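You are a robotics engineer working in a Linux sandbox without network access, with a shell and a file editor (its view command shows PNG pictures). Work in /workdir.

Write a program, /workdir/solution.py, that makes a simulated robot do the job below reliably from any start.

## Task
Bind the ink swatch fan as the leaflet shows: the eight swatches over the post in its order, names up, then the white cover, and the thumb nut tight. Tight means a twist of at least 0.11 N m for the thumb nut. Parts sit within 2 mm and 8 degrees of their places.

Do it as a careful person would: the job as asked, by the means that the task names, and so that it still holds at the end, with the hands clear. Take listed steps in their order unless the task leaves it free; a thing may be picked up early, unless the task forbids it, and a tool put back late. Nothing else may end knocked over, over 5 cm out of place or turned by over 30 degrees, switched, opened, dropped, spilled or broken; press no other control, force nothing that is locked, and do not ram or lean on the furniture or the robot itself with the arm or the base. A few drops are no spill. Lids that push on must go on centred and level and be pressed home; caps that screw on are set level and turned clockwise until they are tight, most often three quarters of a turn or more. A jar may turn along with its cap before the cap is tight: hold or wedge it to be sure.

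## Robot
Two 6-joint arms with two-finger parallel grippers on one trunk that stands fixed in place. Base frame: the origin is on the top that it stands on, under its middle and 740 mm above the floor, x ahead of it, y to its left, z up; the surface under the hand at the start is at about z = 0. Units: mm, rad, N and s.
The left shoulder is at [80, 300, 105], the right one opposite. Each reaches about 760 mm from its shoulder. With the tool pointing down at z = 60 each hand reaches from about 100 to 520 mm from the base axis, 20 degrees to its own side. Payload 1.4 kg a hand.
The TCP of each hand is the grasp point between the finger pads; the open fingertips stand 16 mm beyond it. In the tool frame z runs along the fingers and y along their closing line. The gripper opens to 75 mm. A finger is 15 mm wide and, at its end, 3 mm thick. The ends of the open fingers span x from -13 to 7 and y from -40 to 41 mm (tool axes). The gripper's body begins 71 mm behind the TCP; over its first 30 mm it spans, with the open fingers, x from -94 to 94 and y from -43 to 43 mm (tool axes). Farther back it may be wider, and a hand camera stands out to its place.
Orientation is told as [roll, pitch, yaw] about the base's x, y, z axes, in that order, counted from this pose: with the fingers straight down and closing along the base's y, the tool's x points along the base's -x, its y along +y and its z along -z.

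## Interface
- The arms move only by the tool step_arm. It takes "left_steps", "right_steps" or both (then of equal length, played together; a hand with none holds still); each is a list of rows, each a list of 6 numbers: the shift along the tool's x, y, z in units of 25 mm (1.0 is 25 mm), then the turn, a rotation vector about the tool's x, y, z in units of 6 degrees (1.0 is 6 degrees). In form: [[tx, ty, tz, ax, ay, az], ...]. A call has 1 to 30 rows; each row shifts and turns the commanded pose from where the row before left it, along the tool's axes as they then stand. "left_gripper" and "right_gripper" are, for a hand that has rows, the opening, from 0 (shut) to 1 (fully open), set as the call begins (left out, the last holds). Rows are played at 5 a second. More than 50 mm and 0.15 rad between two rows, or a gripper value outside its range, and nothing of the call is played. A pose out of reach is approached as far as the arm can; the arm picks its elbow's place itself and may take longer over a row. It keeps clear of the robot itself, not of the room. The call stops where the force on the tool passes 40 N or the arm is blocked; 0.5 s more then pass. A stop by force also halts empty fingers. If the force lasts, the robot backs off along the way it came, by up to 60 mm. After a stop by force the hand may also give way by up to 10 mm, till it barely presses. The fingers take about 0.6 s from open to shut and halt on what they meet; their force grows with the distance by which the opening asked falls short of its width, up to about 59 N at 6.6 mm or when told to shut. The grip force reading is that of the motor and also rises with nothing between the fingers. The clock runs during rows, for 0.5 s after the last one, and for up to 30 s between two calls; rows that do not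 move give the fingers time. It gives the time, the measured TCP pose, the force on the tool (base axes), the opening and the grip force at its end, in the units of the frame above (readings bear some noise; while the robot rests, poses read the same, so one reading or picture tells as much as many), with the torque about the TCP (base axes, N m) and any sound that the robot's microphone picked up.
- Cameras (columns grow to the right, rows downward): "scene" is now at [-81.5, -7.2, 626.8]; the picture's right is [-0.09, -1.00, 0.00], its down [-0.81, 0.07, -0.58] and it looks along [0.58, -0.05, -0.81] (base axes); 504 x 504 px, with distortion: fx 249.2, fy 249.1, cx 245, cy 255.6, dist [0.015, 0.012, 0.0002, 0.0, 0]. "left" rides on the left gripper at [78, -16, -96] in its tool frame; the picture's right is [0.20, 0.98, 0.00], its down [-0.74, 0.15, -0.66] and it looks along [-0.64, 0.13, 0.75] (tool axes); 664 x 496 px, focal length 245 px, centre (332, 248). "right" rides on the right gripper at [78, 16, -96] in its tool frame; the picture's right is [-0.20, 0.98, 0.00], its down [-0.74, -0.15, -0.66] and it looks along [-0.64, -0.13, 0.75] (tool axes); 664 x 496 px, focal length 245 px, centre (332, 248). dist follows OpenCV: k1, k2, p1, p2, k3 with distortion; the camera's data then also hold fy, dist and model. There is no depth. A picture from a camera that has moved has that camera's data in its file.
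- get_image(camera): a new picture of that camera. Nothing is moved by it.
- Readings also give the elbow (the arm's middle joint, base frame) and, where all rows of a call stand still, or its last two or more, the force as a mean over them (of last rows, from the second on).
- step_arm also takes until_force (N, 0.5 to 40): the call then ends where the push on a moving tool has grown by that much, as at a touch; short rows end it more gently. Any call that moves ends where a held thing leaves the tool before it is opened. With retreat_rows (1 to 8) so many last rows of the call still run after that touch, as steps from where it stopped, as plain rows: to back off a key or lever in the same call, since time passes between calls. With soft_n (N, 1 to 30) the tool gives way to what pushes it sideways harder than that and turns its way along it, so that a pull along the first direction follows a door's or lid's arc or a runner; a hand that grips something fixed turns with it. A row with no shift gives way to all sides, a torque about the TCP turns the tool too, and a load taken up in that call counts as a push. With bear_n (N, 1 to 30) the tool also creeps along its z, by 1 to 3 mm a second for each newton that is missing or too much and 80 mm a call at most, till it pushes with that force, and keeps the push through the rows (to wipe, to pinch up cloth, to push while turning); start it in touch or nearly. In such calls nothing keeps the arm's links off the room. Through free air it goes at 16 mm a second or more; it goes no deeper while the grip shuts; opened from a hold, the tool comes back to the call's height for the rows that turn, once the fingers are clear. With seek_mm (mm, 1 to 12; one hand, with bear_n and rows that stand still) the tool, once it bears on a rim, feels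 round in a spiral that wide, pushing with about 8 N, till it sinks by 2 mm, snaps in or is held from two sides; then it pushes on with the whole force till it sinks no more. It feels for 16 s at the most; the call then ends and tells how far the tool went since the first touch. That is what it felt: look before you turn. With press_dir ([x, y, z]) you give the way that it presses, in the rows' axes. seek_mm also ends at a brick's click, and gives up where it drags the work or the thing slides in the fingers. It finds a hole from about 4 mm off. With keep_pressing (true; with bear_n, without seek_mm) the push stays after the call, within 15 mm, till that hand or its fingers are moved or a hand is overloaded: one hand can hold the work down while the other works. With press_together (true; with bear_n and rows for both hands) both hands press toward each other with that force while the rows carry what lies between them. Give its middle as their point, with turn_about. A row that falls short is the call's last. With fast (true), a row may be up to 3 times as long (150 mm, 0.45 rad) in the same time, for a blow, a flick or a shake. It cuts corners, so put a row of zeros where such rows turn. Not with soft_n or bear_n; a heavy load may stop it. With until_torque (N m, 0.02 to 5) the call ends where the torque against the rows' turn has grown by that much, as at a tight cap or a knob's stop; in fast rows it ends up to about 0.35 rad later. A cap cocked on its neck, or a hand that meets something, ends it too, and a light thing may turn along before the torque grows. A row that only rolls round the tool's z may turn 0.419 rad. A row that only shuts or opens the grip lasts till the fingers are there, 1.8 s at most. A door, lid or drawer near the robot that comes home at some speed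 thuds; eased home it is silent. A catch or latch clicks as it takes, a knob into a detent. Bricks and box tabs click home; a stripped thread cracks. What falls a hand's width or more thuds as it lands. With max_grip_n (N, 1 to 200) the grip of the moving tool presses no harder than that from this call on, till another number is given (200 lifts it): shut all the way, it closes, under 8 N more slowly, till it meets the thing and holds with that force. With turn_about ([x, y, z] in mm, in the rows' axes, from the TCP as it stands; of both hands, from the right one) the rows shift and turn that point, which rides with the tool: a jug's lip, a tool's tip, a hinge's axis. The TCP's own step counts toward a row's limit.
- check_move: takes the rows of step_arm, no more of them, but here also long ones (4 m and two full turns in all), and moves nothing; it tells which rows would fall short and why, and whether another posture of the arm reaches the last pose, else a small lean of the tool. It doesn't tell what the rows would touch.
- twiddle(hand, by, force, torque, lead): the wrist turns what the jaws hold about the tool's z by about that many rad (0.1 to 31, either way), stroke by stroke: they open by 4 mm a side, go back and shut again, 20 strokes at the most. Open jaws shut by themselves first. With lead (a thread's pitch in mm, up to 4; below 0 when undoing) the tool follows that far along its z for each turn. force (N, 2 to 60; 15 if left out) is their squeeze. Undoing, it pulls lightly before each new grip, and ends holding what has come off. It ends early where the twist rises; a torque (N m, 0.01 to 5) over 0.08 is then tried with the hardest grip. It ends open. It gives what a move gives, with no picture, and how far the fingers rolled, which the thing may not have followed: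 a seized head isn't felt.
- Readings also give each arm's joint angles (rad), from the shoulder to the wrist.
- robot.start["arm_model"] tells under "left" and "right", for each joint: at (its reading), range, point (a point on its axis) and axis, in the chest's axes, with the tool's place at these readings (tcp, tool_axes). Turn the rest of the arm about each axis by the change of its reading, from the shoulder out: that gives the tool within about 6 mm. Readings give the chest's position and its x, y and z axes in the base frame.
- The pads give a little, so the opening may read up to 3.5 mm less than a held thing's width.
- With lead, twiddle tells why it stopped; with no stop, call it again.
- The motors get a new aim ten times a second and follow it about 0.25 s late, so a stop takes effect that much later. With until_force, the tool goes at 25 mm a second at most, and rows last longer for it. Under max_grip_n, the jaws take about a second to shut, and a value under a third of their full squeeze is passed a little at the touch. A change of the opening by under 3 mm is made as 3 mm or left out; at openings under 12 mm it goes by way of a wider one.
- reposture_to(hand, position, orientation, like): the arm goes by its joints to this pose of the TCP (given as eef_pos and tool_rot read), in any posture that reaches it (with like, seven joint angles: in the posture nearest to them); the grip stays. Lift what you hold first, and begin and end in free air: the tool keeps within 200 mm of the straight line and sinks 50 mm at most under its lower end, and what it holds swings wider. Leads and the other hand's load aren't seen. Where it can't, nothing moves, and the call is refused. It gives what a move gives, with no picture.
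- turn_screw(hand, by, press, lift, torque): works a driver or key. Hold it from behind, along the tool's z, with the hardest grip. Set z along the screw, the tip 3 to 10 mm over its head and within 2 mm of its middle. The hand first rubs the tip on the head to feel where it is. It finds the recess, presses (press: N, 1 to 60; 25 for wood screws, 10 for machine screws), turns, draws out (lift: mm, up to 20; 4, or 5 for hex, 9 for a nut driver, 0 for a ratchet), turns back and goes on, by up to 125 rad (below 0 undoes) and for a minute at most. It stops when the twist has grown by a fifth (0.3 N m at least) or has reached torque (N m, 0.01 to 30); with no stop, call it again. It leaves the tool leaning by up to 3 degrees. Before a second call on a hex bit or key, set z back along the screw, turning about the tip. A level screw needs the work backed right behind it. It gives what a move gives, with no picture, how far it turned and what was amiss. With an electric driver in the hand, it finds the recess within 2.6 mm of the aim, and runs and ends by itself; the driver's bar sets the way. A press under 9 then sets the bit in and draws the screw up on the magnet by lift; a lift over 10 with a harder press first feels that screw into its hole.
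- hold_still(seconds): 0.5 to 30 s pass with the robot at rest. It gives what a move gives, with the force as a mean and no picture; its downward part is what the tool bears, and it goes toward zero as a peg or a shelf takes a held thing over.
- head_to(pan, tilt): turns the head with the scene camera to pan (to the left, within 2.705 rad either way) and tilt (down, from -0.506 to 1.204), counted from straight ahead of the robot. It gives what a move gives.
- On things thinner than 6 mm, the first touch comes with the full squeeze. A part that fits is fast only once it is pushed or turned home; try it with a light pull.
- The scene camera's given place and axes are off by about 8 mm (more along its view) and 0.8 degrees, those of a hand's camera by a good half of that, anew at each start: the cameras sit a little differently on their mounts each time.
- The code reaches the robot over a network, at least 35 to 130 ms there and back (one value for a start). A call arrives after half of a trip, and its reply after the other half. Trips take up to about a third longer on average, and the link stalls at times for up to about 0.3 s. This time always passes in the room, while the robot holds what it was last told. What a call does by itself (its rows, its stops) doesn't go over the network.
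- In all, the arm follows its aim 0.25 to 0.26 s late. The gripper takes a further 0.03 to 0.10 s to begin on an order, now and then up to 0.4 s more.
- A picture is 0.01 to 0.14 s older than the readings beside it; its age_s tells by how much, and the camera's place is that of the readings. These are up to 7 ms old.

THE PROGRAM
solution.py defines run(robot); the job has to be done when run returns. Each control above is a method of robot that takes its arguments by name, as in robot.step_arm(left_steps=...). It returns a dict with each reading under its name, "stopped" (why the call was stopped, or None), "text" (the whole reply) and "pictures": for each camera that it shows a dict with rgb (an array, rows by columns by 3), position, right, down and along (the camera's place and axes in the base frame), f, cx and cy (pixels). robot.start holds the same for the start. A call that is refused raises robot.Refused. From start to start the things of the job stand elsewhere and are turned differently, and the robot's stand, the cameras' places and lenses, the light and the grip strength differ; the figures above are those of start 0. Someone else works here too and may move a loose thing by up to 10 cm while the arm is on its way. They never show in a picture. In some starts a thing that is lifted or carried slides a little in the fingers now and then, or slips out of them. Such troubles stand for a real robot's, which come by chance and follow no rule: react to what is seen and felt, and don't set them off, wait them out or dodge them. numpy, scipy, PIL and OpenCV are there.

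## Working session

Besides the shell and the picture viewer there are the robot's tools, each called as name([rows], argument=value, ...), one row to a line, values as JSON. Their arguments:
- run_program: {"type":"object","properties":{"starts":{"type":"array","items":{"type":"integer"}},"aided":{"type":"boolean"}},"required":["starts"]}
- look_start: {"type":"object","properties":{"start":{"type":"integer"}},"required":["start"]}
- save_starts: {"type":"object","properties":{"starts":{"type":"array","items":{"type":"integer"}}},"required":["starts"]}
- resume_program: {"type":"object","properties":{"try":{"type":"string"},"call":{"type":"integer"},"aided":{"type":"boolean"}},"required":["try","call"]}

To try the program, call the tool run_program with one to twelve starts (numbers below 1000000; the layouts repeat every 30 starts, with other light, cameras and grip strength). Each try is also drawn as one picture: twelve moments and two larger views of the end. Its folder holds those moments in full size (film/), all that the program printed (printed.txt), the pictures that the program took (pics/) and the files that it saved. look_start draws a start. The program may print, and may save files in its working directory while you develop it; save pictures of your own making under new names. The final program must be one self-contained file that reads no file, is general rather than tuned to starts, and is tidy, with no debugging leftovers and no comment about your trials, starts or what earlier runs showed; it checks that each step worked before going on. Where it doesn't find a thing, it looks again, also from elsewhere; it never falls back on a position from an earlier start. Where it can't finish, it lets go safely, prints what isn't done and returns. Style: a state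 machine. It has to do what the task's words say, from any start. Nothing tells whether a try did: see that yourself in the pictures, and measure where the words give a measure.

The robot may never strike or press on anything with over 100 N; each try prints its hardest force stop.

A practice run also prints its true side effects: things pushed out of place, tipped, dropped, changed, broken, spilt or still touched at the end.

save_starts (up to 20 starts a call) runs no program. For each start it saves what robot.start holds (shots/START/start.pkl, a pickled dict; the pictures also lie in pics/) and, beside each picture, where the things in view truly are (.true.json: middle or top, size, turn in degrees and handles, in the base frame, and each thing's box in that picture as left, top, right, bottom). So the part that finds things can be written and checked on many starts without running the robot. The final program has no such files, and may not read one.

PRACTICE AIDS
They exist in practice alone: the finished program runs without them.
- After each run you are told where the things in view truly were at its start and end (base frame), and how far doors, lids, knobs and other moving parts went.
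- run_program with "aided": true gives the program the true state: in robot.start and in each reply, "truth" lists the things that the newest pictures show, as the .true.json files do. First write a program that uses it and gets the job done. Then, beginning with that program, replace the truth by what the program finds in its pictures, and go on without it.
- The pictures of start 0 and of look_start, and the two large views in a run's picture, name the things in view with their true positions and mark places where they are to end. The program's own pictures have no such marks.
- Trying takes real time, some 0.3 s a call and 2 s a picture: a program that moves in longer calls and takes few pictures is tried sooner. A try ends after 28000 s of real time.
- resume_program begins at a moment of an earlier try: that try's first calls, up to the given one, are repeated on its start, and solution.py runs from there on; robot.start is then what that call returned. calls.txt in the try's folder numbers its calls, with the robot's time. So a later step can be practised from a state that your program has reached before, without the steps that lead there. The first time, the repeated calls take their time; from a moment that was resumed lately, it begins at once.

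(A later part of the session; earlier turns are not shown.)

run_program(starts=[2,3])

```text
start 2: the program ran to its end; ended at 377 s after 145 calls; force stops 0; side effects: none; picture: runs/005_start2/film.png
truly, at the start (base frame, mm): red swatch middle [252.0, 135.0, 20.0], turned 0.0 degrees; orange swatch middle [388.0, 135.0, 20.0], turned -180.0 degrees; yellow swatch middle [388.0, -185.0, 20.0], turned 0.0 degrees; green swatch middle [252.0, 275.0, 20.0], turned 0.0 degrees; blue swatch middle [252.0, -115.0, 20.0], turned -180.0 degrees; purple swatch middle [388.0, 275.0, 20.0], turned -180.0 degrees; brown swatch middle [388.0, -115.0, 20.0], turned 0.0 degrees; grey swatch middle [252.0, 205.0, 20.0], turned -180.0 degrees; fan front cover middle [388.0, 205.0, 21.0], turned 0.0 degrees; thumb nut middle [413.0, -233.0, 17.0], turned 114.0 degrees; fan back cover middle [320.0, 10.0, 32.0], turned -90.0 degrees; beige project board middle [320.0, 10.0, 23.0], turned -90.0 degrees; leaflet middle [580.0, 10.0, 133.0], turned -90.0 degrees; green t-shirt middle [521.0, 698.0, 34.0], its own corners (two of the hem, then the upper outer ends) [[489.0, 687.0, 13.0], [515.0, 680.0, 5.0], [579.0, 612.0, 5.0], [494.0, 798.0, 6.0]], the middle of its top edge [565.0, 715.0, 6.0], 21% lying open; shirt basket middle [520.0, 700.0, 43.0], turned -90.0 degrees
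truly, at the end (base frame, mm): red swatch middle [252.0, 135.0, 20.0], turned 0.0 degrees; orange swatch middle [388.0, 135.0, 20.0], turned -180.0 degrees; yellow swatch middle [388.0, -185.0, 20.0], turned 0.0 degrees; green swatch middle [252.0, 275.0, 20.0], turned 0.0 degrees; blue swatch middle [252.0, -115.0, 20.0], turned -180.0 degrees; purple swatch middle [388.0, 275.0, 20.0], turned -180.0 degrees; brown swatch middle [388.0, -115.0, 20.0], turned 0.0 degrees; grey swatch middle [252.0, 205.0, 20.0], turned -180.0 degrees; fan front cover middle [388.0, 205.0, 21.0], turned 0.0 degrees; thumb nut middle [413.0, -233.0, 17.0], turned 114.0 degrees; fan back cover middle [320.0, 10.0, 32.0], turned -90.0 degrees; beige project board middle [320.0, 10.0, 23.0], turned -90.0 degrees; leaflet middle [580.0, 10.0, 133.0], turned -90.0 degrees
(array([0. , 0.4, 1.3, 1.4, 1.6, 0. ]), np.float64(0.14280621739428812)) [0.009, 0.442, 0.0, 1.325, 1.393, 1.564, 0.009]
int rms by iteration [[1.13, 0.85, 1.99], [0.37, 0.5, 1.41], [0.41, 0.92, 0.8], [0.66, 0.85, 0.73], [0.81, 0.31, 0.9], [0.58, 0.46, 0.69]] first mean [-0.3  0.1  0.4]
d8 rms by iteration [[0.73, 1.51, 1.14], [0.19, 0.64, 1.36], [0.53, 0.69, 0.91]] first mean [-0.3  1.4 -0.4]
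d14 rms by iteration [[1.03, 2.29, 0.96], [1.01, 0.53, 0.94], [0.54, 0.59, 0.77]] first mean [ 0.7  2.2 -0.6]
d14big rms by iteration [[1.32, 3.11, 1.26], [0.88, 0.91, 0.94], [0.41, 0.71, 0.64]] first mean [ 0.9  3.1 -1. ]
d26 rms by iteration [[1.88, 4.01, 2.43], [0.71, 0.72, 0.86], [0.51, 0.65, 0.68]] first mean [ 1.4  4.  -2.4]
down [[0.2, -0.2, 0.0], [0.9, -0.9, -1.8], [1.4, -1.4, -2.2], [0.4, -0.6, -4.7], [0.3, -1.0, -6.9], [0.3, -0.2, -8.0]]
down [[0.6, -0.2, -0.1], [0.2, 0.0, -1.8], [1.1, -0.7, -2.5], [1.2, -1.4, -3.9], [0.0, -0.3, -6.8], [1.0, -0.6, -7.2]]
down [[0.1, -0.4, -0.1], [0.5, -0.9, -0.9], [0.2, -1.1, -2.2], [0.8, -1.6, -3.0], [-0.2, -0.8, -6.3], [0.3, -1.3, -7.6]]
down dither [[2.3, -1.2, -0.7], [1.9, -1.7, -3.6], [1.6, -0.7, -6.7], [1.3, -0.9, -9.0]]
down dither [[0.4, 0.0, -2.1], [0.3, -0.7, -5.1], [0.5, -0.1, -7.4], [-0.4, -0.4, -10.3]]
down dither [[0.2, -0.1, -1.8], [0.9, -1.3, -3.8], [0.7, 0.4, -7.7], [0.9, -0.3, -9.6]]

start 3: the program ran to its end; ended at 379 s after 145 calls; force stops 0; side effects: none; picture: runs/005_start3/film.png
truly, at the start (base frame, mm): red swatch middle [252.0, 185.0, 20.0], turned 0.0 degrees; orange swatch middle [388.0, 185.0, 20.0], turned -180.0 degrees; yellow swatch middle [388.0, -135.0, 20.0], turned 0.0 degrees; green swatch middle [252.0, 325.0, 20.0], turned 0.0 degrees; blue swatch middle [252.0, -65.0, 20.0], turned -180.0 degrees; purple swatch middle [388.0, 325.0, 20.0], turned -180.0 degrees; brown swatch middle [388.0, -65.0, 20.0], turned 0.0 degrees; grey swatch middle [252.0, 255.0, 20.0], turned -180.0 degrees; fan front cover middle [388.0, 255.0, 21.0], turned 0.0 degrees; thumb nut middle [338.0, -221.0, 17.0], turned 64.0 degrees; fan back cover middle [320.0, 60.0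, 32.0], turned -90.0 degrees; beige project board middle [320.0, 60.0, 23.0], turned -90.0 degrees; leaflet middle [581.0, 75.0, 133.0], turned -89.0 degrees
truly, at the end (base frame, mm): red swatch middle [252.0, 185.0, 20.0], turned 0.0 degrees; orange swatch middle [388.0, 185.0, 20.0], turned -180.0 degrees; yellow swatch middle [388.0, -135.0, 20.0], turned 0.0 degrees; green swatch middle [252.0, 325.0, 20.0], turned 0.0 degrees; blue swatch middle [252.0, -65.0, 20.0], turned -180.0 degrees; purple swatch middle [388.0, 325.0, 20.0], turned -180.0 degrees; brown swatch middle [388.0, -65.0, 20.0], turned 0.0 degrees; grey swatch middle [252.0, 255.0, 20.0], turned -180.0 degrees; fan front cover middle [388.0, 255.0, 21.0], turned 0.0 degrees; thumb nut middle [338.0, -221.0, 17.0], turned 64.0 degrees; fan back cover middle [320.0, 60.0, 32.0], turned -90.0 degrees; beige project board middle [320.0, 60.0, 23.0], turned -90.0 degrees; leaflet middle [581.0, 75.0, 133.0], turned -89.0 degrees
(array([0. , 0.4, 1.3, 1.4, 1.6, 0. ]), np.float64(0.1434489098752434)) [0.009, 0.442, 0.0, 1.326, 1.393, 1.566, 0.009]
int rms by iteration [[0.73, 1.31, 3.41], [0.65, 0.83, 1.42], [0.74, 0.87, 1.34], [0.67, 0.56, 0.85], [0.67, 0.85, 1.52], [0.67, 0.94, 1.43]] first mean [-0.3  0.1 -1. ]
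d8 rms by iteration [[0.87, 1.1, 0.85], [0.68, 0.98, 1.17], [0.31, 0.72, 0.99]] first mean [ 0.3  0.9 -0.6]
d14 rms by iteration [[1.55, 1.74, 0.84], [0.22, 0.54, 1.16], [0.58, 0.37, 0.47]] first mean [ 1.4  1.6 -0.5]
d14big rms by iteration [[1.45, 3.05, 0.31], [0.77, 0.93, 0.53], [0.77, 0.39, 0.63]] first mean [ 1.3  3.  -0. ]
d26 rms by iteration [[1.46, 2.74, 0.62], [0.56, 0.42, 0.89], [0.72, 0.77, 0.43]] first mean [1.4 2.7 0.2]
down [[0.2, -0.2, -0.1], [0.9, -0.4, -1.7], [0.9, -0.3, -3.0], [0.6, -0.1, -5.4], [0.6, 0.0, -6.8], [0.7, 0.0, -8.6]]
down [[-0.1, -0.1, -0.1], [0.2, -1.2, -0.2], [0.8, -0.6, -2.2], [0.3, -0.6, -4.7], [0.8, -0.9, -5.3], [-0.3, -1.4, -7.5]]
down [[0.5, -0.5, -0.1], [1.1, -1.0, -0.5], [1.2, -1.2, -1.3], [1.3, -1.3, -3.8], [1.4, -1.5, -5.2], [0.6, -1.4, -7.4]]
down dither [[-0.5, 0.4, -2.5], [0.5, 0.0, -4.5], [-0.1, -0.7, -7.6], [-0.2, 0.4, -10.9]]
down dither [[0.9, 0.0, -1.3], [0.3, 0.7, -4.0], [0.1, 0.7, -7.6], [0.8, -0.4, -9.5]]
down dither [[0.1, 0.0, -1.8], [-0.4, -1.2, -4.2], [-0.2, -0.7, -7.5], [-0.1, -0.5, -10.1]]
```

```bash
cd /workdir; ls; ls src dev runs; wc -l src/* dev/*; cat src/a_geometry.py
```

```text
dev
pics
runs
shots
solution.py
src
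start0
view
dev:
cams.pkl
dump.py
exp2.py
exp_head.py
fix.pkl
fix2.pkl
kin.py
m1.py
m2.py
m3.py
m4.py
m5.py
m6.py
m7.py
mont.py
reach.py
t_survey.py
tile.py
vis.py
z.py

runs:
003_start2
004_start0
004_start15
004_start18
005_start2
005_start3

src:
a_geometry.py
b_vision.py
c_arm.py
     208 src/a_geometry.py
     280 src/b_vision.py
     113 src/c_arm.py
   66184 dev/cams.pkl
       5 dev/dump.py
      39 dev/exp2.py
      23 dev/exp_head.py
    6337 dev/fix.pkl
     378 dev/fix2.pkl
      34 dev/kin.py
      21 dev/m1.py
      29 dev/m2.py
      27 dev/m3.py
      40 dev/m4.py
      28 dev/m5.py
       8 dev/m6.py
      10 dev/m7.py
      14 dev/mont.py
      34 dev/reach.py
      19 dev/t_survey.py
      15 dev/tile.py
      73 dev/vis.py
       9 dev/z.py
   73928 total
"""Bind the ink swatch fan: eight swatches over the post, the white cover, the thumb nut.

The scene camera maps the board. The hand cameras fit the outlines of the known parts, which
gives the places of the parts and teaches each arm how far its motor readings are off. The left
hand threads every part; a part that it cannot take the right way round is first laid out anew.
Units are mm, rad and N.
"""
import cv2
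import numpy as np
from scipy.spatial.transform import Rotation

# The leaflet's order, from the back cover up.
ORDER = ("red", "orange", "yellow", "green", "blue", "purple", "brown", "grey", "cover")

# A plate's frame has its origin in the middle of its top face and its x towards the hole.
PLATE_LENGTH, PLATE_WIDTH, CORNER_RADIUS = 120.0, 38.0, 6.0
HOLE_AT, HOLE_RADIUS = 45.0, 3.4
BOARD_LENGTH, BOARD_WIDTH, BOARD_TOP = 620.0, 280.0, 10.0
REST_TOP = 19.0          # top of the swatches' rests and of the back cover in its jig
BLOCK_TOP = 18.6         # top of the jig's corner blocks
POST_TOP, PIN_TOP = 48.0, 45.0
PIN_AT = (-35.0, 22.5)
NUT_RADIUS, NUT_HEIGHT, NUT_HEAD, NUT_BORE = 12.0, 13.0, 10.0, 3.0
LEAFLET_GAP, LEAFLET_LEAN, LEAFLET_HEIGHT = 12.0, np.radians(26), 270.0

# Colours against the board's: log brightness, log red/green, log green/blue.
COLOURS = {
    "red": (-0.91, 1.25, -0.40), "orange": (-0.50, 0.50, 0.67), "yellow": (-0.41, 0.12, 1.37),
    "green": (-0.72, -0.82, 0.20), "blue": (-0.79, -0.44, -0.65), "purple": (-0.52, 0.43, -0.75),
    "brown": (-0.89, 0.29, 0.18), "grey": (-0.04, -0.06, -0.10), "cover": (0.22, -0.05, -0.09),
    "back": (-1.32, -0.01, -0.10), "nut": (-0.55, 0.17, 0.52), "blocks": (-0.12, 0.10, 0.22),
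    "board": (0.0, 0.0, 0.0),
}
PALE = ("grey", "cover")

# The gripper in the tool frame.
FULL_OPENING = 75.0
TIP = np.array([3.5, 0.0, 16.0])        # middle of the fingers' ends
TIP_HALF_WIDTH = 3.5
TIP_CORNER = np.array([7.0, 38.5, 16.0])  # the point of an open finger that its camera sees highest
TOOL_DOWN = np.diag([-1.0, 1.0, -1.0])
UP = np.array([0.0, 0.0, 1.0])


# ---------------------------------------------------------------- poses

def turn(rotvec):
    return Rotation.from_rotvec(rotvec).as_matrix()


def pose(position=(0, 0, 0), rotation=None):
    result = np.eye(4)
    result[:3, 3] = position
    if rotation is not None:
        result[:3, :3] = rotation
    return result


def flat_pose(x, y, z, yaw):
    return pose((x, y, z), turn(yaw * UP))


def inverse(frame):
    return pose(-frame[:3, :3].T @ frame[:3, 3], frame[:3, :3].T)


def carry(frame, points):
    """Points given in a frame, in that frame's parent."""
    return np.asarray(points, float) @ frame[:3, :3].T + frame[:3, 3]


def nudge(frame, twist):
    """The frame shifted by twist[:3] and turned about its origin by twist[3:]."""
    return pose(frame[:3, 3] + twist[:3], turn(twist[3:]) @ frame[:3, :3])


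def shifted(frame, shift):
    return pose(frame[:3, 3] + shift, frame[:3, :3])


def twist_between(start, end):
    spin = Rotation.from_matrix(end[:3, :3] @ start[:3, :3].T).as_rotvec()
    return np.r_[end[:3, 3] - start[:3, 3], spin]


def yaw_of(frame):
    return np.arctan2(frame[1, 0], frame[0, 0])


def tilt_of(frame):
    return np.arccos(np.clip(frame[2, 2], -1, 1))


def wrap(angle):
    return (angle + np.pi) % (2 * np.pi) - np.pi


def square_up(matrix):
    u, _, vt = np.linalg.svd(matrix)
    return u @ vt


def spread(x, y, z, roll, pitch, yaw):
    """Covariance of a twist from standard deviations in mm and degrees."""
    return np.diag(np.r_[x, y, z, np.radians([roll, pitch, yaw])] ** 2)


def grid(xs, ys, z):
    x, y = np.meshgrid(xs, ys, indexing="ij")
    return np.stack([x, y, np.full(x.shape, float(z))], -1)


# ---------------------------------------------------------------- shapes

def line_edge(start, end, normal, step):
    count = int(np.hypot(*np.subtract(end, start)) / step) + 1
    return np.linspace(start, end, count), np.tile(normal, (count, 1))


def box_edges(length, width, corner, step):
    a, b = length / 2, width / 2
    return [edge for s in (1, -1) for edge in (
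        line_edge((corner - a, s * b), (a - corner, s * b), (0, s), step),
        line_edge((s * a, corner - b), (s * a, b - corner), (s, 0), step * 0.7))]


def round_edge(centre_x, radius, outward, count):
    angles = np.arange(count) * 2 * np.pi / count
    normals = np.c_[np.cos(angles), np.sin(angles)]
    return normals * radius + (centre_x, 0), normals * outward


class Shape:
    """The edges of a thing's top face, with the side that drops below them."""

    def __init__(self, edges, side, size=None, bore=None):
        rim_count = sum(len(points) for points, _ in edges)
        edges = edges + ([bore] if bore else [])
        self.points, self.normals = (
            np.pad(np.vstack([edge[i] for edge in edges]).astype(float), ((0, 0), (0, 1)))
            for i in (0, 1))
        self.rim = np.arange(len(self.points)) < rim_count
        self.side = side
        self.size = size


def thickness(name):
    return 3.0 if name in ("cover", "back") else 2.0


def plate_shape(name):
    bore = None if name == "back" else round_edge(HOLE_AT, HOLE_RADIUS, -1, 14)
    return Shape(box_edges(PLATE_LENGTH, PLATE_WIDTH, CORNER_RADIUS + 0.5, 3.0), thickness(name),
                 (PLATE_LENGTH, PLATE_WIDTH, thickness(name)), bore)


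def block_edges():
    """Outer edges of the jig's four L-shaped corner blocks."""
    return [edge for a in (1, -1) for b in (1, -1) for edge in (
        line_edge((a * 65.3, b * 6.5), (a * 65.3, b * 23), (a, 0), 1.2),
        line_edge((a * 47.5, b * 24.3), (a * 64, b * 24.3), (0, b), 1.2),
        line_edge((a * 61.5, b * 5.0), (a * 64.2, b * 5.0), (0, -b), 1.2))]


SHAPES = {name: plate_shape(name) for name in ORDER + ("back",)}
SHAPES["blocks"] = Shape(block_edges(), 0.0)
SHAPES["board"] = Shape(box_edges(BOARD_LENGTH, BOARD_WIDTH, 3.0, 7.0), BOARD_TOP)
SHAPES["nut"] = Shape([round_edge(0, NUT_RADIUS, 1, 48)], NUT_HEAD,
                      (2 * NUT_RADIUS, 2 * NUT_RADIUS, NUT_HEIGHT), round_edge(0, NUT_BORE, -1, 14))


class Thing:
    """A shape at a pose, with the covariance of that pose."""

    def __init__(self, name, frame, doubt):
        self.name, self.frame, self.doubt = name, frame, doubt
        self.shape = SHAPES[name]

    @property
    def position(self):
        return self.frame[:3, 3]

    def covers(self, points, margin):
        """Which points lie over or under the thing, or within the margin of it."""
        local = carry(inverse(self.frame), points)
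        half = np.array(self.shape.size[:2]) / 2 + margin
        return (np.abs(local[..., :2]) < half).all(-1)

    def hides(self, eye, points, margin):
        """Which points the thing hides from the eye."""
        length, width, height = self.shape.size
        low = np.array([-length / 2 - margin, -width / 2 - margin, -height])
        high = np.array([length / 2 + margin, width / 2 + margin, 0.0])
        local = inverse(self.frame)
        origin = carry(local, eye)
        rays = carry(local, points) - origin + 1e-9
        a, b = (low - origin) / rays, (high - origin) / rays
        enter, leave = np.minimum(a, b).max(-1), np.maximum(a, b).min(-1)
        return (enter < leave) & (enter < 1 - 1e-3) & (leave > 0)


def lying(shift, yaw):
    """Doubt about a thing that lies flat at a known height."""
    return spread(shift, shift, 0.05, 0.03, 0.03, yaw)


FIXED = lying(0.02, 0.01)
```

```bash
cd /workdir; cat src/b_vision.py; cat src/c_arm.py
```

```text
# ---------------------------------------------------------------- pictures

def colour_features(rgb, board):
    logs = np.log((rgb + 12.0) / (board + 12.0))
    return np.stack([logs.mean(-1), logs[..., 0] - logs[..., 1], logs[..., 1] - logs[..., 2]], -1)


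def likeness(features, name):
    """From 0 to 1: how well colour features match a part, in light or in shade."""
    brightness, *hue = COLOURS[name]
    hue_spread = 0.05 + 0.2 * np.hypot(*hue)
    light_spread = 0.5 if name == "nut" else 0.35
    distance = (((features[..., 0] - brightness) / light_spread) ** 2
                + ((features[..., 1:] - hue) ** 2).sum(-1) / hue_spread ** 2)
    return np.exp(-0.5 * distance).astype(np.float32)


def camera_frame(picture):
    axes = np.c_[picture["right"], picture["down"], picture["along"]]
    return pose(picture["position"], square_up(axes))


class View:
    """A picture with its camera, which rides at `mount` on the pose `carrier`."""

    def __init__(self, picture, carrier=None, mount=None):
        self.rgb = picture["rgb"].astype(np.float32)
        self.focal = np.array([picture["f"], picture.get("fy", picture["f"])])
        self.centre = np.array([picture["cx"], picture["cy"]]) - 0.5
        self.distortion = picture.get("dist")
        self.carrier = camera_frame(picture) if carrier is None else carrier
        self.mount = np.eye(4) if mount is None else mount
        self.clear = np.ones(self.rgb.shape[:2], np.float32)
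        self.board_colour = np.percentile(self.rgb[:len(self.rgb) // 2], 70, axis=(0, 1))

    @property
    def camera(self):
        return self.carrier @ self.mount

    @property
    def eye(self):
        return self.camera[:3, 3]

    def pixels(self, local):
        """Pixels of points in the camera's frame; those behind it land far outside."""
        depth = local[..., 2:]
        xy = np.where(depth > 5, local[..., :2] / np.maximum(depth, 5), 9.0)
        if self.distortion is not None:
            k1, k2, p1, p2, k3 = self.distortion
            x, y = xy[..., :1], xy[..., 1:]
            r2 = x * x + y * y
            xy = xy * (1 + k1 * r2 + k2 * r2 ** 2 + k3 * r2 ** 3) + np.concatenate(
                [2 * p1 * x * y + p2 * (r2 + 2 * x * x), p1 * (r2 + 2 * y * y) + 2 * p2 * x * y], -1)
        return xy * self.focal + self.centre

    def project(self, points):
        return self.pixels(carry(inverse(self.camera), points))

    def sample(self, pixels, image=None):
        image = self.rgb if image is None else image
        flat = np.clip(pixels, -1e4, 1e4).astype(np.float32).reshape(-1, pixels.shape[-2], 2)
        values = cv2.remap(image, flat[..., 0], flat[..., 1], cv2.INTER_LINEAR, borderValue=0)
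        return values.reshape(pixels.shape[:-1] + image.shape[2:])

    def sees(self, points):
        return self.sample(self.project(points), self.clear) > 0.99

    def features(self, points):
        return colour_features(self.sample(self.project(points)), self.board_colour)

    def mask_gripper(self, opening):
        hulls = [[(x, s * (opening / 2 + y), z) for z, xs, ys in (
            (17, (-2, 8), (-0.5, 4)), (-62, (-62, 16), (-0.5, 23))) for x in xs for y in ys]
            for s in (1, -1)]
        for hull in hulls:
            pixels = self.pixels(carry(inverse(self.mount), hull))
            cv2.fillConvexPoly(self.clear, cv2.convexHull(pixels.round().astype(np.int32)), 0.0)
        self.clear[330:] = 0
        self.clear = cv2.erode(self.clear, np.ones((7, 7), np.uint8))

    def balance(self, board, things):
        """Take the board's colour from where it lies bare."""
        points = carry(board.frame, grid(np.arange(-296, 297, 8.0), np.arange(-128, 129, 8.0), 0))
        points = points.reshape(-1, 3)
        bare = self.sees(points)
        for thing in things:
            if thing.shape.size:
                bare &= ~thing.covers(points, 10) & ~thing.hides(self.eye, points, 6)
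        if bare.sum() > 20:
            colours = self.sample(self.project(points[bare]))
            brightness = colours.sum(1)
            self.board_colour = np.median(colours[brightness >= np.percentile(brightness, 30)], 0)


# ---------------------------------------------------------------- fitting outlines

def find_edges(view, thing, reach, occluders):
    """Look along the normals of a thing's outline for the edges in the picture.

    Returns the outline's indices, the pixels found, the normals in the picture, which of them
    were in view and which showed an edge.
    """
    shape, frame = thing.shape, thing.frame
    points, normals = carry(frame, shape.points), shape.normals @ frame[:3, :3].T
    visible = view.sees(points) & view.sees(points + 2 * normals)
    for other in occluders:
        if other is not thing and other.shape.size:
            visible &= ~other.hides(view.eye, points, 1.5)
    index = np.flatnonzero(visible)
    if not len(index):
        return index, np.zeros((0, 2)), np.zeros((0, 2)), np.zeros(0, bool)
    points, normals = points[index], normals[index]
    top = view.project(points)
    along = view.project(points + 0.2 * np.cross(frame[:3, 2], normals)) - top
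    along /= np.linalg.norm(along, axis=1, keepdims=True) + 1e-9
    across = along[:, ::-1] * (1, -1)
    across *= np.sign(((view.project(points + 0.2 * normals) - top) * across).sum(1))[:, None]
    side = ((view.project(points - shape.side * frame[:3, 2]) - top) * across).sum(1)
    side = np.where(shape.rim[index], np.maximum(side, 0), 0)
    steps = np.arange(-reach - 1.5, reach + 1.6, 0.5)

    def profile(offset):
        line = top[:, None] + (steps + offset[:, None])[..., None] * across[:, None]
        return sum(view.sample(line + k * along[:, None]) for k in (-0.8, 0, 0.8)) / 3

    def slope(colours):
        return np.sqrt(np.linalg.norm(colours[:, 4:-1] - colours[:, 1:-4], axis=2))

    upper = profile(np.zeros(len(top)))
    strength = (slope(upper) + slope(profile(side))) / 2
    offsets = (steps[4:-1] + steps[1:-4]) / 2
    inside = likeness(colour_features(upper[:, :-5], view.board_colour), thing.name)
    inside = cv2.dilate(inside, np.array([[1, 1, 1, 0, 0]], np.uint8))
    score = strength * (0.4 + inside) * np.exp(-0.25 * (offsets / reach) ** 2)
    rows, best = np.arange(len(top)), np.clip(score.argmax(1), 1, len(offsets) - 2)
    for _ in range(2):
        climb = np.stack([strength[rows, best + k] for k in (-1, 0, 1)]).argmax(0) - 1
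        best = np.clip(best + climb, 1, len(offsets) - 2)
    a, b, c = (strength[rows, best + k] for k in (-1, 0, 1))
    offset = offsets[best] + 0.5 * np.clip(0.5 * (a - c) / np.minimum(a - 2 * b + c, -1e-6), -1, 1)
    found = (b > 2.6) & (b >= a) & (b >= c)
    return index, top + offset[:, None] * across, across, found


def edge_terms(view, thing, edges):
    """Residuals in pixels, the outline's points, and each residual's slope by its point."""
    index, pixels, across, found = edges
    points = carry(thing.frame, thing.shape.points[index[found]])
    local = carry(inverse(view.camera), points)
    normal = across[found]
    residuals = ((view.pixels(local) - pixels[found]) * normal).sum(1)
    slope = np.c_[normal, -(normal * local[:, :2]).sum(1) / local[:, 2]]
    return residuals, points, slope * (view.focal[0] / local[:, 2:]) @ view.camera[:3, :3].T


def fit_outlines(view, doubt, things, reach, occluders=()):
    """Move the camera and the things, each within its doubt, till the outlines match.

    Returns the camera's remaining doubt and, by name, each thing's matching edge points as
    (count, share of those in view).
    """
    size = 6 * (len(things) + 1)
    prior = np.zeros((size, size))
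    for k, covariance in enumerate([doubt] + [thing.doubt for thing in things]):
        prior[6 * k:6 * k + 6, 6 * k:6 * k + 6] = np.linalg.inv(covariance)
    origins = [view.carrier] + [thing.frame for thing in things]
    state = np.zeros(size)
    for span in [r for r in (12, 8, 5, 3) if r <= reach] + [2, 1.5]:
        edges = [find_edges(view, thing, span, [*things, *occluders]) for thing in things]
        for scale in (span / 2, span / 3, span / 4):
            normal, gradient, matches = prior.copy(), prior @ state, {}
            for k, (thing, found) in enumerate(zip(things, edges), 1):
                residuals, points, slope = edge_terms(view, thing, found)
                jacobian = np.c_[-slope, -np.cross(points - view.carrier[:3, 3], slope),
                                 slope, np.cross(points - thing.position, slope)]
                weights = 2.0 / (1 + (residuals / scale) ** 2) ** 1.5
                columns = np.r_[0:6, 6 * k:6 * k + 6]
                normal[np.ix_(columns, columns)] += jacobian.T @ (jacobian * weights[:, None])
                gradient[columns] += jacobian.T @ (weights * residuals)
                count = int((np.abs(residuals) < 0.7).sum())
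                matches[thing.name] = count, count / max(len(found[0]), 1)
            state -= np.linalg.solve(normal, gradient)
            view.carrier = nudge(origins[0], state[:6])
            for k, thing in enumerate(things, 1):
                thing.frame = nudge(origins[k], state[6 * k:6 * k + 6])
    return np.linalg.inv(normal)[:6, :6], matches


def match_colours(view, things, doubt, move_camera, occluders=()):
    """Random search for the twist, of the camera or of one thing, that lays outlines on colours."""
    features = colour_features(view.rgb, view.board_colour)
    probes = []
    for thing in things:
        rim = np.flatnonzero(thing.shape.rim)[::3]
        points, normals = thing.shape.points[rim], thing.shape.normals[rim]
        points = carry(thing.frame, np.r_[points - 3 * normals, points + 4 * normals])
        weights = np.repeat([1.0, -0.8], len(rim))
        for other in occluders:
            if other is not thing and other.shape.size:
                weights *= ~other.hides(view.eye, points, 2)
        probes.append((points, weights, likeness(features, thing.name) * view.clear))
    pivot = view.carrier[:3, 3] if move_camera else things[0].position
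    to_camera = inverse(view.camera)
    random = np.random.default_rng(0)
    mean, covariance, stiffness = np.zeros(6), 1.5 * doubt, np.linalg.inv(doubt)
    for blur in (7, 5, 4, 3, 2, 1.5, 1):
        twists = mean + random.standard_normal((700, 6)) @ np.linalg.cholesky(covariance).T
        spins = turn(twists[:, 3:])
        scores = -0.3 * ((twists @ stiffness) * twists).sum(1)
        for points, weights, image in probes:
            if move_camera:
                moved = (points - pivot - twists[:, None, :3]) @ spins + pivot
            else:
                moved = (points - pivot) @ spins.transpose(0, 2, 1) + pivot + twists[:, None, :3]
            soft = cv2.GaussianBlur(image, (0, 0), blur)
            scores += view.sample(view.pixels(carry(to_camera, moved)), soft) @ weights
        elite = twists[np.argsort(-scores)[:35]]
        mean, covariance = elite.mean(0), 1.5 * np.cov(elite.T) + 0.002 * doubt
    if move_camera:
        view.carrier = nudge(view.carrier, mean)
    else:
        things[0].frame = nudge(things[0].frame, mean)


def colour_share(view, thing, occluders=()):
    """How well the visible part of a thing's top face has the thing's colour; None if unseen."""
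    rim = thing.shape.rim
    points = carry(thing.frame, thing.shape.points[rim] - 4 * thing.shape.normals[rim])
    visible = view.sees(points)
    for other in occluders:
        if other is not thing and other.shape.size:
            visible &= ~other.hides(view.eye, points, 1)
    if visible.sum() < 12:
        return None
    return float(likeness(view.features(points[visible]), thing.name).mean())


# ---------------------------------------------------------------- searching a plane

CELL = 2.0


def search_plane(view, name, centre, half_size, height, taken=()):
    """The best place for a part on a level plane: (score from 0 to 1, pose)."""
    xs, ys = (np.arange(c - h, c + h, CELL) for c, h in zip(centre, half_size))
    points = grid(xs, ys, height)
    image = likeness(view.features(points), name) * view.sees(points)
    for thing in taken:
        image *= ~thing.covers(points, 2)
    span = np.arange(-72, 73, CELL)
    u, v = np.meshgrid(span, span, indexing="ij")
    best = (-1.0, None)
    for yaw in [0.0] if name == "nut" else np.radians(np.arange(0, 180, 5)):
        if name == "nut":
            outside = np.hypot(u, v) - NUT_RADIUS
        else:
            along, across = u * np.cos(yaw) + v * np.sin(yaw), v * np.cos(yaw) - u * np.sin(yaw)
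            outside = np.maximum(np.abs(along) - PLATE_LENGTH / 2, np.abs(across) - PLATE_WIDTH / 2)
        inner, ring = (outside < -1) & (outside > -10), (outside > 3) & (outside < 10)
        kernel = (inner / inner.sum() - ring / ring.sum()).astype(np.float32)
        scores = cv2.filter2D(image, -1, kernel, borderType=cv2.BORDER_REPLICATE)
        i, j = np.unravel_index(scores.argmax(), scores.shape)
        if scores[i, j] > best[0]:
            best = float(scores[i, j]), flat_pose(xs[i], ys[j], height, yaw)
    return best


def hole_end_evidence(view, plate):
    """Above 0 if the hole is at the plate's +x end: the print lies towards the other one."""
    def marks(xs, ys):
        points = carry(plate.frame, grid(xs, ys, 0))
        margins = carry(plate.frame, grid(xs, (-15.0, -14.0, 14.0, 15.0), 0))
        ground = np.median(view.features(margins), axis=1, keepdims=True)
        contrast = np.linalg.norm(view.features(points) - ground, axis=2)
        return contrast.mean() if view.sees(points).all() else np.nan

    bare, across = np.arange(27.0, 37.0), np.arange(-8.0, 8.1)
    return float(np.nan_to_num(marks(-bare, across) - marks(bare, across)))


# ---------------------------------------------------------------- the arms

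JOINTS = [0, 1, 3, 4, 5, 6]     # the places of the six real joints in the robot's lists
JOINT_FRICTION = np.array([6, 12, 12, 9, 7, 10]) * 1e-3   # how far a joint trails its command


class Kinematics:
    """One arm's joint geometry, as the motors read it."""

    def __init__(self, model, chest):
        self.rest = np.array(model["at"])[JOINTS]
        self.limits = np.array(model["range"])[JOINTS]
        self.points = np.array(model["point"])[JOINTS] + chest
        self.axes = np.array(model["axis"])[JOINTS]
        self.axes /= np.linalg.norm(self.axes, axis=1, keepdims=True)
        self.tool = pose(np.array(model["tcp"]) + chest, square_up(np.array(model["tool_axes"]).T))
        roll_point, roll_axis = self.points[5], self.axes[5]
        wrist = roll_point + roll_axis * ((self.points[4] - roll_point) @ roll_axis)
        self.wrist = carry(inverse(self.tool), wrist)
        outward = np.cross(self.axes[1], UP)
        plane = [(p - self.points[0]) @ outward + 1j * p[2] for p in (*self.points[1:4], wrist)]
        self.shoulder, self.links = plane[0], np.diff(plane)
        tool_z = self.tool[:3, 2]
        self.signs = np.sign([self.axes[0] @ UP, -1, -1, -1,
                              np.cross(self.axes[4], tool_z) @ self.axes[1], roll_axis @ tool_z])
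        self.rest_angles = self.angles(self.tool)[0]

    def forward(self, joints):
        """The tool's pose, and each joint's axis and a point on it."""
        frame, points, axes = np.eye(4), [], []
        for point, axis, angle in zip(self.points, self.axes, joints - self.rest):
            points.append(carry(frame, point))
            axes.append(frame[:3, :3] @ axis)
            spin = turn(axis * angle)
            frame = frame @ pose(point - spin @ point, spin)
        return frame @ self.tool, np.array(points), np.array(axes)

    def angles(self, tool):
        """Geometric angles of the six joints for a pose, and the elbow's bend."""
        wrist = carry(tool, self.wrist)
        radial = wrist[:2] - self.points[0, :2]
        heading = np.arctan2(radial[1], radial[0])
        x_axis, _, z_axis = tool[:3, :3].T @ turn(heading * UP)
        hand = np.angle(z_axis[0] + 1j * z_axis[2])
        upper, fore, last = np.abs(self.links)
        span = np.hypot(*radial) + 1j * wrist[2] - last * np.exp(1j * hand) - self.shoulder
        bend = np.arccos(np.clip((abs(span) ** 2 - upper ** 2 - fore ** 2) / (2 * upper * fore), -1, 1))
        lift = np.angle(span) + np.arctan2(fore * np.sin(bend), upper + fore * np.cos(bend))
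        swing_axis = np.array([np.sin(hand), 0, -np.cos(hand)])
        roll = np.arctan2(np.cross(swing_axis, x_axis) @ z_axis, swing_axis @ x_axis)
        return np.array([heading, lift, -bend, hand - lift + bend, np.arcsin(z_axis[1]), roll]), bend

    def solve(self, tool):
        """Joint angles for a pose, and their least margin to a limit or to the stretched arm."""
        angles, bend = self.angles(tool)
        joints = self.rest + self.signs * wrap(angles - self.rest_angles)
        margins = np.r_[joints - self.limits[:, 0], self.limits[:, 1] - joints, (bend - 0.3) / 2]
        return joints, margins.min()


class ReadingError:
    """Kalman filter for the twist from the tool's read pose to its true pose.

    The twist is a sum of effects that follow the posture, plus a rest that fades as the arm
    moves on, plus the joints' play.
    """

    REST = spread(2.5, 2.5, 2.0, 0.5, 0.5, 0.5)
    PLAY = spread(0.7, 0.7, 0.4, 0.08, 0.08, 0.12)

    def __init__(self, kinematics, joints):
        self.kinematics, self.joints = kinematics, joints
        count = self.effects(joints).shape[1]
        self.state = np.zeros(count)
        self.covariance = np.eye(count)
        self.covariance[-6:, -6:] = self.REST

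    def effects(self, joints):
        tool, points, axes = self.kinematics.forward(joints)
        outward, degree, none = np.cross(axes[1], UP), np.radians(1), np.zeros(3)
        stretch = ((tool[:3, 3] - points[0]) @ outward - 330) / 120
        turns = [3.5 * axes[1], 2 * axes[4], 2.5 * axes[5], UP, 0.7 * outward,
                 0.7 * stretch * axes[1], *(0.5 * tool[:3, :3].T)]
        shifts = [*(7 * np.eye(3)), *(2 * tool[:3, :3].T), 4 * outward, 4 * axes[1],
                  3 * stretch * outward, 2 * stretch * UP]
        offsets = [np.r_[np.cross(axis, tool[:3, 3] - point), axis] * 0.8 * degree
                   for point, axis in zip(points[:5], axes)]
        return np.array([np.r_[none, axis * degree] for axis in turns]
                        + [np.r_[shift, none] for shift in shifts] + offsets + list(np.eye(6))).T

    def memory(self, joints):
        fade = np.ones(len(self.state))
        fade[-6:] = np.exp(-np.linalg.norm((joints - self.joints) * [2, 1, 1, 1, 1, 0.6]) / 1.2)
        return fade

    def twist(self, joints):
        return self.effects(joints) @ (self.state * self.memory(joints))

    def advance(self, joints):
        """Go on to a new posture; gives the doubt about the twist there."""
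        fade = self.memory(joints)
        self.joints, self.state = joints, self.state * fade
        self.covariance *= np.outer(fade, fade)
        self.covariance[-6:, -6:] += (1 - fade[-1] ** 2) * self.REST + 0.5 * self.PLAY
        effects = self.effects(joints)
        return effects @ self.covariance @ effects.T + 0.2 * self.PLAY

    def learn(self, twist, doubt_before, doubt_after):
        gain = self.covariance @ self.effects(self.joints).T @ np.linalg.inv(doubt_before)
        self.state += gain @ (twist - self.twist(self.joints))
        self.covariance -= gain @ (doubt_before - doubt_after) @ gain.T
```

```bash
cd /workdir; cat dev/exp2.py; cat dev/exp_head.py; cat dev/tile.py; cat dev/t_survey.py
```

```text
class A:
    def __init__(s,robot,h):
        s.robot,s.h=robot,h; s.r=robot.start; s.k=Kinematics(robot.start['arm_model'][h],np.array(robot.start['chest position'])); s.cmd=s.read()
    def read(s): return pose(s.r[s.h+'_eef_pos'],Rotation.from_euler('xyz',s.r[s.h+'_tool_rot']).as_matrix()@TOOL_DOWN)
    def play(s,frames,**kw):
        rows=[]
        for f in frames:
            d=inverse(s.cmd)@f; rows.append(list(d[:3,3]/25)+list(Rotation.from_matrix(d[:3,:3]).as_rotvec(degrees=True)/6)); s.cmd=f
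        s.r=s.robot.step_arm(**{s.h+'_steps':rows},**kw)
    def line(s,T,n):
        tw=twist_between(s.cmd,T); c=s.cmd; s.play([nudge(c,tw*(i+1)/n) for i in range(n)])
    def dither(s,T,amps,sg):
        q,_=s.k.solve(T); s.play([s.k.forward(q+JOINT_FRICTION*sg*a*(-1)**i)[0] for i,a in enumerate(amps)]+[s.k.forward(q)[0]])
def run(robot):
    np.set_printoptions(suppress=True,linewidth=200,precision=1)
    a=A(robot,'left'); print(a.k.solve(a.cmd),robot.start['left_joint angles'])
    T0=pose((320,50,90),turn(-np.pi/2*UP)@turn([0,-.26,0])@TOOL_DOWN); a.line(T0,16)
    rng=np.random.default_rng(0); sg=np.array([1,1,-1,1,-1,1])
    for name,amps in (('int',None),('d8',np.linspace(1.5,0.3,8)),('d14',np.linspace(1.5,0.2,14)),('d14big',np.linspace(2.2,0.3,14)),('d26',np.linspace(1.6,0.2,26))):
        E=[]
        for trial in range(6):
            T=shifted(T0,rng.uniform(-3,3,3)); e=[]
            if amps is None:
                for it in range(6):
                    a.line(nudge(a.cmd,twist_between(a.read(),T)),1); e.append(twist_between(T,a.read())[:3])
            else:
                C=T
                for it in range(3):
                    a.dither(C,amps,sg); tw=twist_between(a.read(),T); e.append(-tw[:3]); C=nudge(C,tw)
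            E.append(e)
        E=np.array(E); print(name,'rms by iteration',np.sqrt((E**2).mean(0)).round(2).tolist(),'first mean',E[:,0].mean(0))
    for trial in range(3):
        a.dither(T0,np.linspace(1.5,0.2,14),sg); p=a.read(); o=[]
        for k in range(6): a.line(shifted(a.cmd,(0,0,-2)),1); o.append(twist_between(p,a.read())[:3].round(1).tolist())
        print('down',o)
    for trial in range(3):
        a.dither(T0,np.linspace(1.5,0.2,14),sg); p=a.read(); o=[]; C=T0
        for k in range(4): C=shifted(C,(0,0,-3)); a.dither(C,np.linspace(1.2,0.3,10),sg); o.append(twist_between(p,a.read())[:3].round(1).tolist())
        print('down dither',o)
import numpy as np, pickle, time
from scipy.spatial.transform import Rotation as Rot
R0=np.diag([-1.,1,-1])
def rot(rpy): return Rot.from_euler('xyz',rpy).as_matrix()@R0
class X:
    def __init__(s,robot):
        s.robot=robot; s.last=robot.start; s.LOG=[]; s.cmd={h:s.pose(h) for h in('left','right')}
        s.T={t['name']:t for t in robot.start['truth']} if 'truth' in robot.start else {}
    def pose(s,h): r=s.last; return np.array(r[h+'_eef_pos']),rot(r[h+'_tool_rot'])
    def move(s,h,p,rpy,n=None,quiet=True,**kw):
        p0,Ra=s.cmd[h]; Rb=rot(np.radians(rpy)); p=np.array(p,float)
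        rv=Rot.from_matrix(Ra.T@Rb).as_rotvec()
        n=n or int(max(1,np.ceil(np.linalg.norm(p-p0)/25),np.ceil(np.linalg.norm(rv)/0.12)))
        rows=[];R=Ra
        for i in range(n):
            rows.append(list(R.T@(p-p0)/n/25)+list(np.degrees(rv/n)/6)); R=R@Rot.from_rotvec(rv/n).as_matrix()
        r=s.robot.step_arm(**{h+'_steps':rows},**kw); s.cmd[h]=(p,Rb); s.last=r
        s.LOG.append(('move',h,r,s.cmd[h]))
        if r['stopped'] or not quiet: print(h,p,rpy,r[h+'_eef_pos'],r[h+'_ft_force'],r[h+'_width'],r[h+'_grasp_force'],r['stopped'])
        return r
    def pic(s,h):
        r=s.robot.get_image(camera=h); s.LOG.append(('pic',h,r,s.last)); return r
    def save(s): pickle.dump((s.robot.start,s.LOG),open('log.pkl','wb'))
import sys,cv2,numpy as np
# usage: tile.py out cols scale files...
out,cols,sc=sys.argv[1],int(sys.argv[2]),float(sys.argv[3])
ims=[]
for f in sys.argv[4:]:
    crop=None
    if '@' in f: f,c=f.split('@'); crop=[int(x) for x in c.split(',')]
    im=cv2.imread(f)
    if crop: im=im[crop[1]:crop[3],crop[0]:crop[2]]
    im=cv2.resize(im,None,fx=sc,fy=sc,interpolation=cv2.INTER_CUBIC if sc>1 else cv2.INTER_AREA)
    cv2.putText(im,f.split('/')[-1][:-4],(3,14),0,0.5,(0,0,255),1); ims.append(im)
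H=max(i.shape[0] for i in ims);W=max(i.shape[1] for i in ims)
ims=[cv2.copyMakeBorder(i,0,H-i.shape[0],0,W-i.shape[1],0) for i in ims]
while len(ims)%cols: ims.append(np.zeros_like(ims[0]))
cv2.imwrite(out,np.vstack([np.hstack(ims[i:i+cols]) for i in range(0,len(ims),cols)]))
import pickle,json,sys,time
exec(open('src/a_geometry.py').read()+open('src/b_vision.py').read())
np.set_printoptions(suppress=True,linewidth=200,precision=2)
for s in range(30):
    st=pickle.load(open(f'shots/{s}/start.pkl','rb')); T={t['name'].replace(' swatch','').replace('fan front ','').replace('thumb ','').replace('fan back cover','back'):t for t in json.load(open(f'shots/{s}/pics/000_scene.true.json'))['things']}
    t0=time.time(); v=View(st['pictures']['scene'])
    v.board_colour=np.median(v.sample(v.project(grid(np.arange(260,380,8.),np.arange(-100,100,8.),10).reshape(-1,3))),0)
    sc,fr=search_plane(v,'back',(320,0),(180,260),REST_TOP)
    back=Thing('back',fr,lying(3,3)); fit_outlines(v,FIXED,[back],2)
    board=Thing('board',shifted(back.frame,(0,0,-9)),lying(3,2)); v.balance(board,[back])
    th=[back];o=[f'back {sc:.2f}']
    for n in [n for n in ORDER if n not in PALE]+['cover','grey','nut']:
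        sc,fr=search_plane(v,n,back.position,(175,350),21,th); t=Thing(n,fr,lying(3,3)); th.append(t)
        e=np.linalg.norm(t.position[:2]-back.position[:2]-np.array(T[n]['centre'][:2])+T['back']['centre'][:2])
        ev=''
        if n!='nut':
            h=hole_end_evidence(v,t)*-np.cos(yaw_of(t.frame)-np.radians(T[n]['yaw'])); ev=f'/{h:.2f}'
        o.append(f"{n[:3]} {sc:.2f}{ev}"+(f' BAD{e:.0f}' if e>9 else ''))
    print(s,*o,round(time.time()-t0,1))
```

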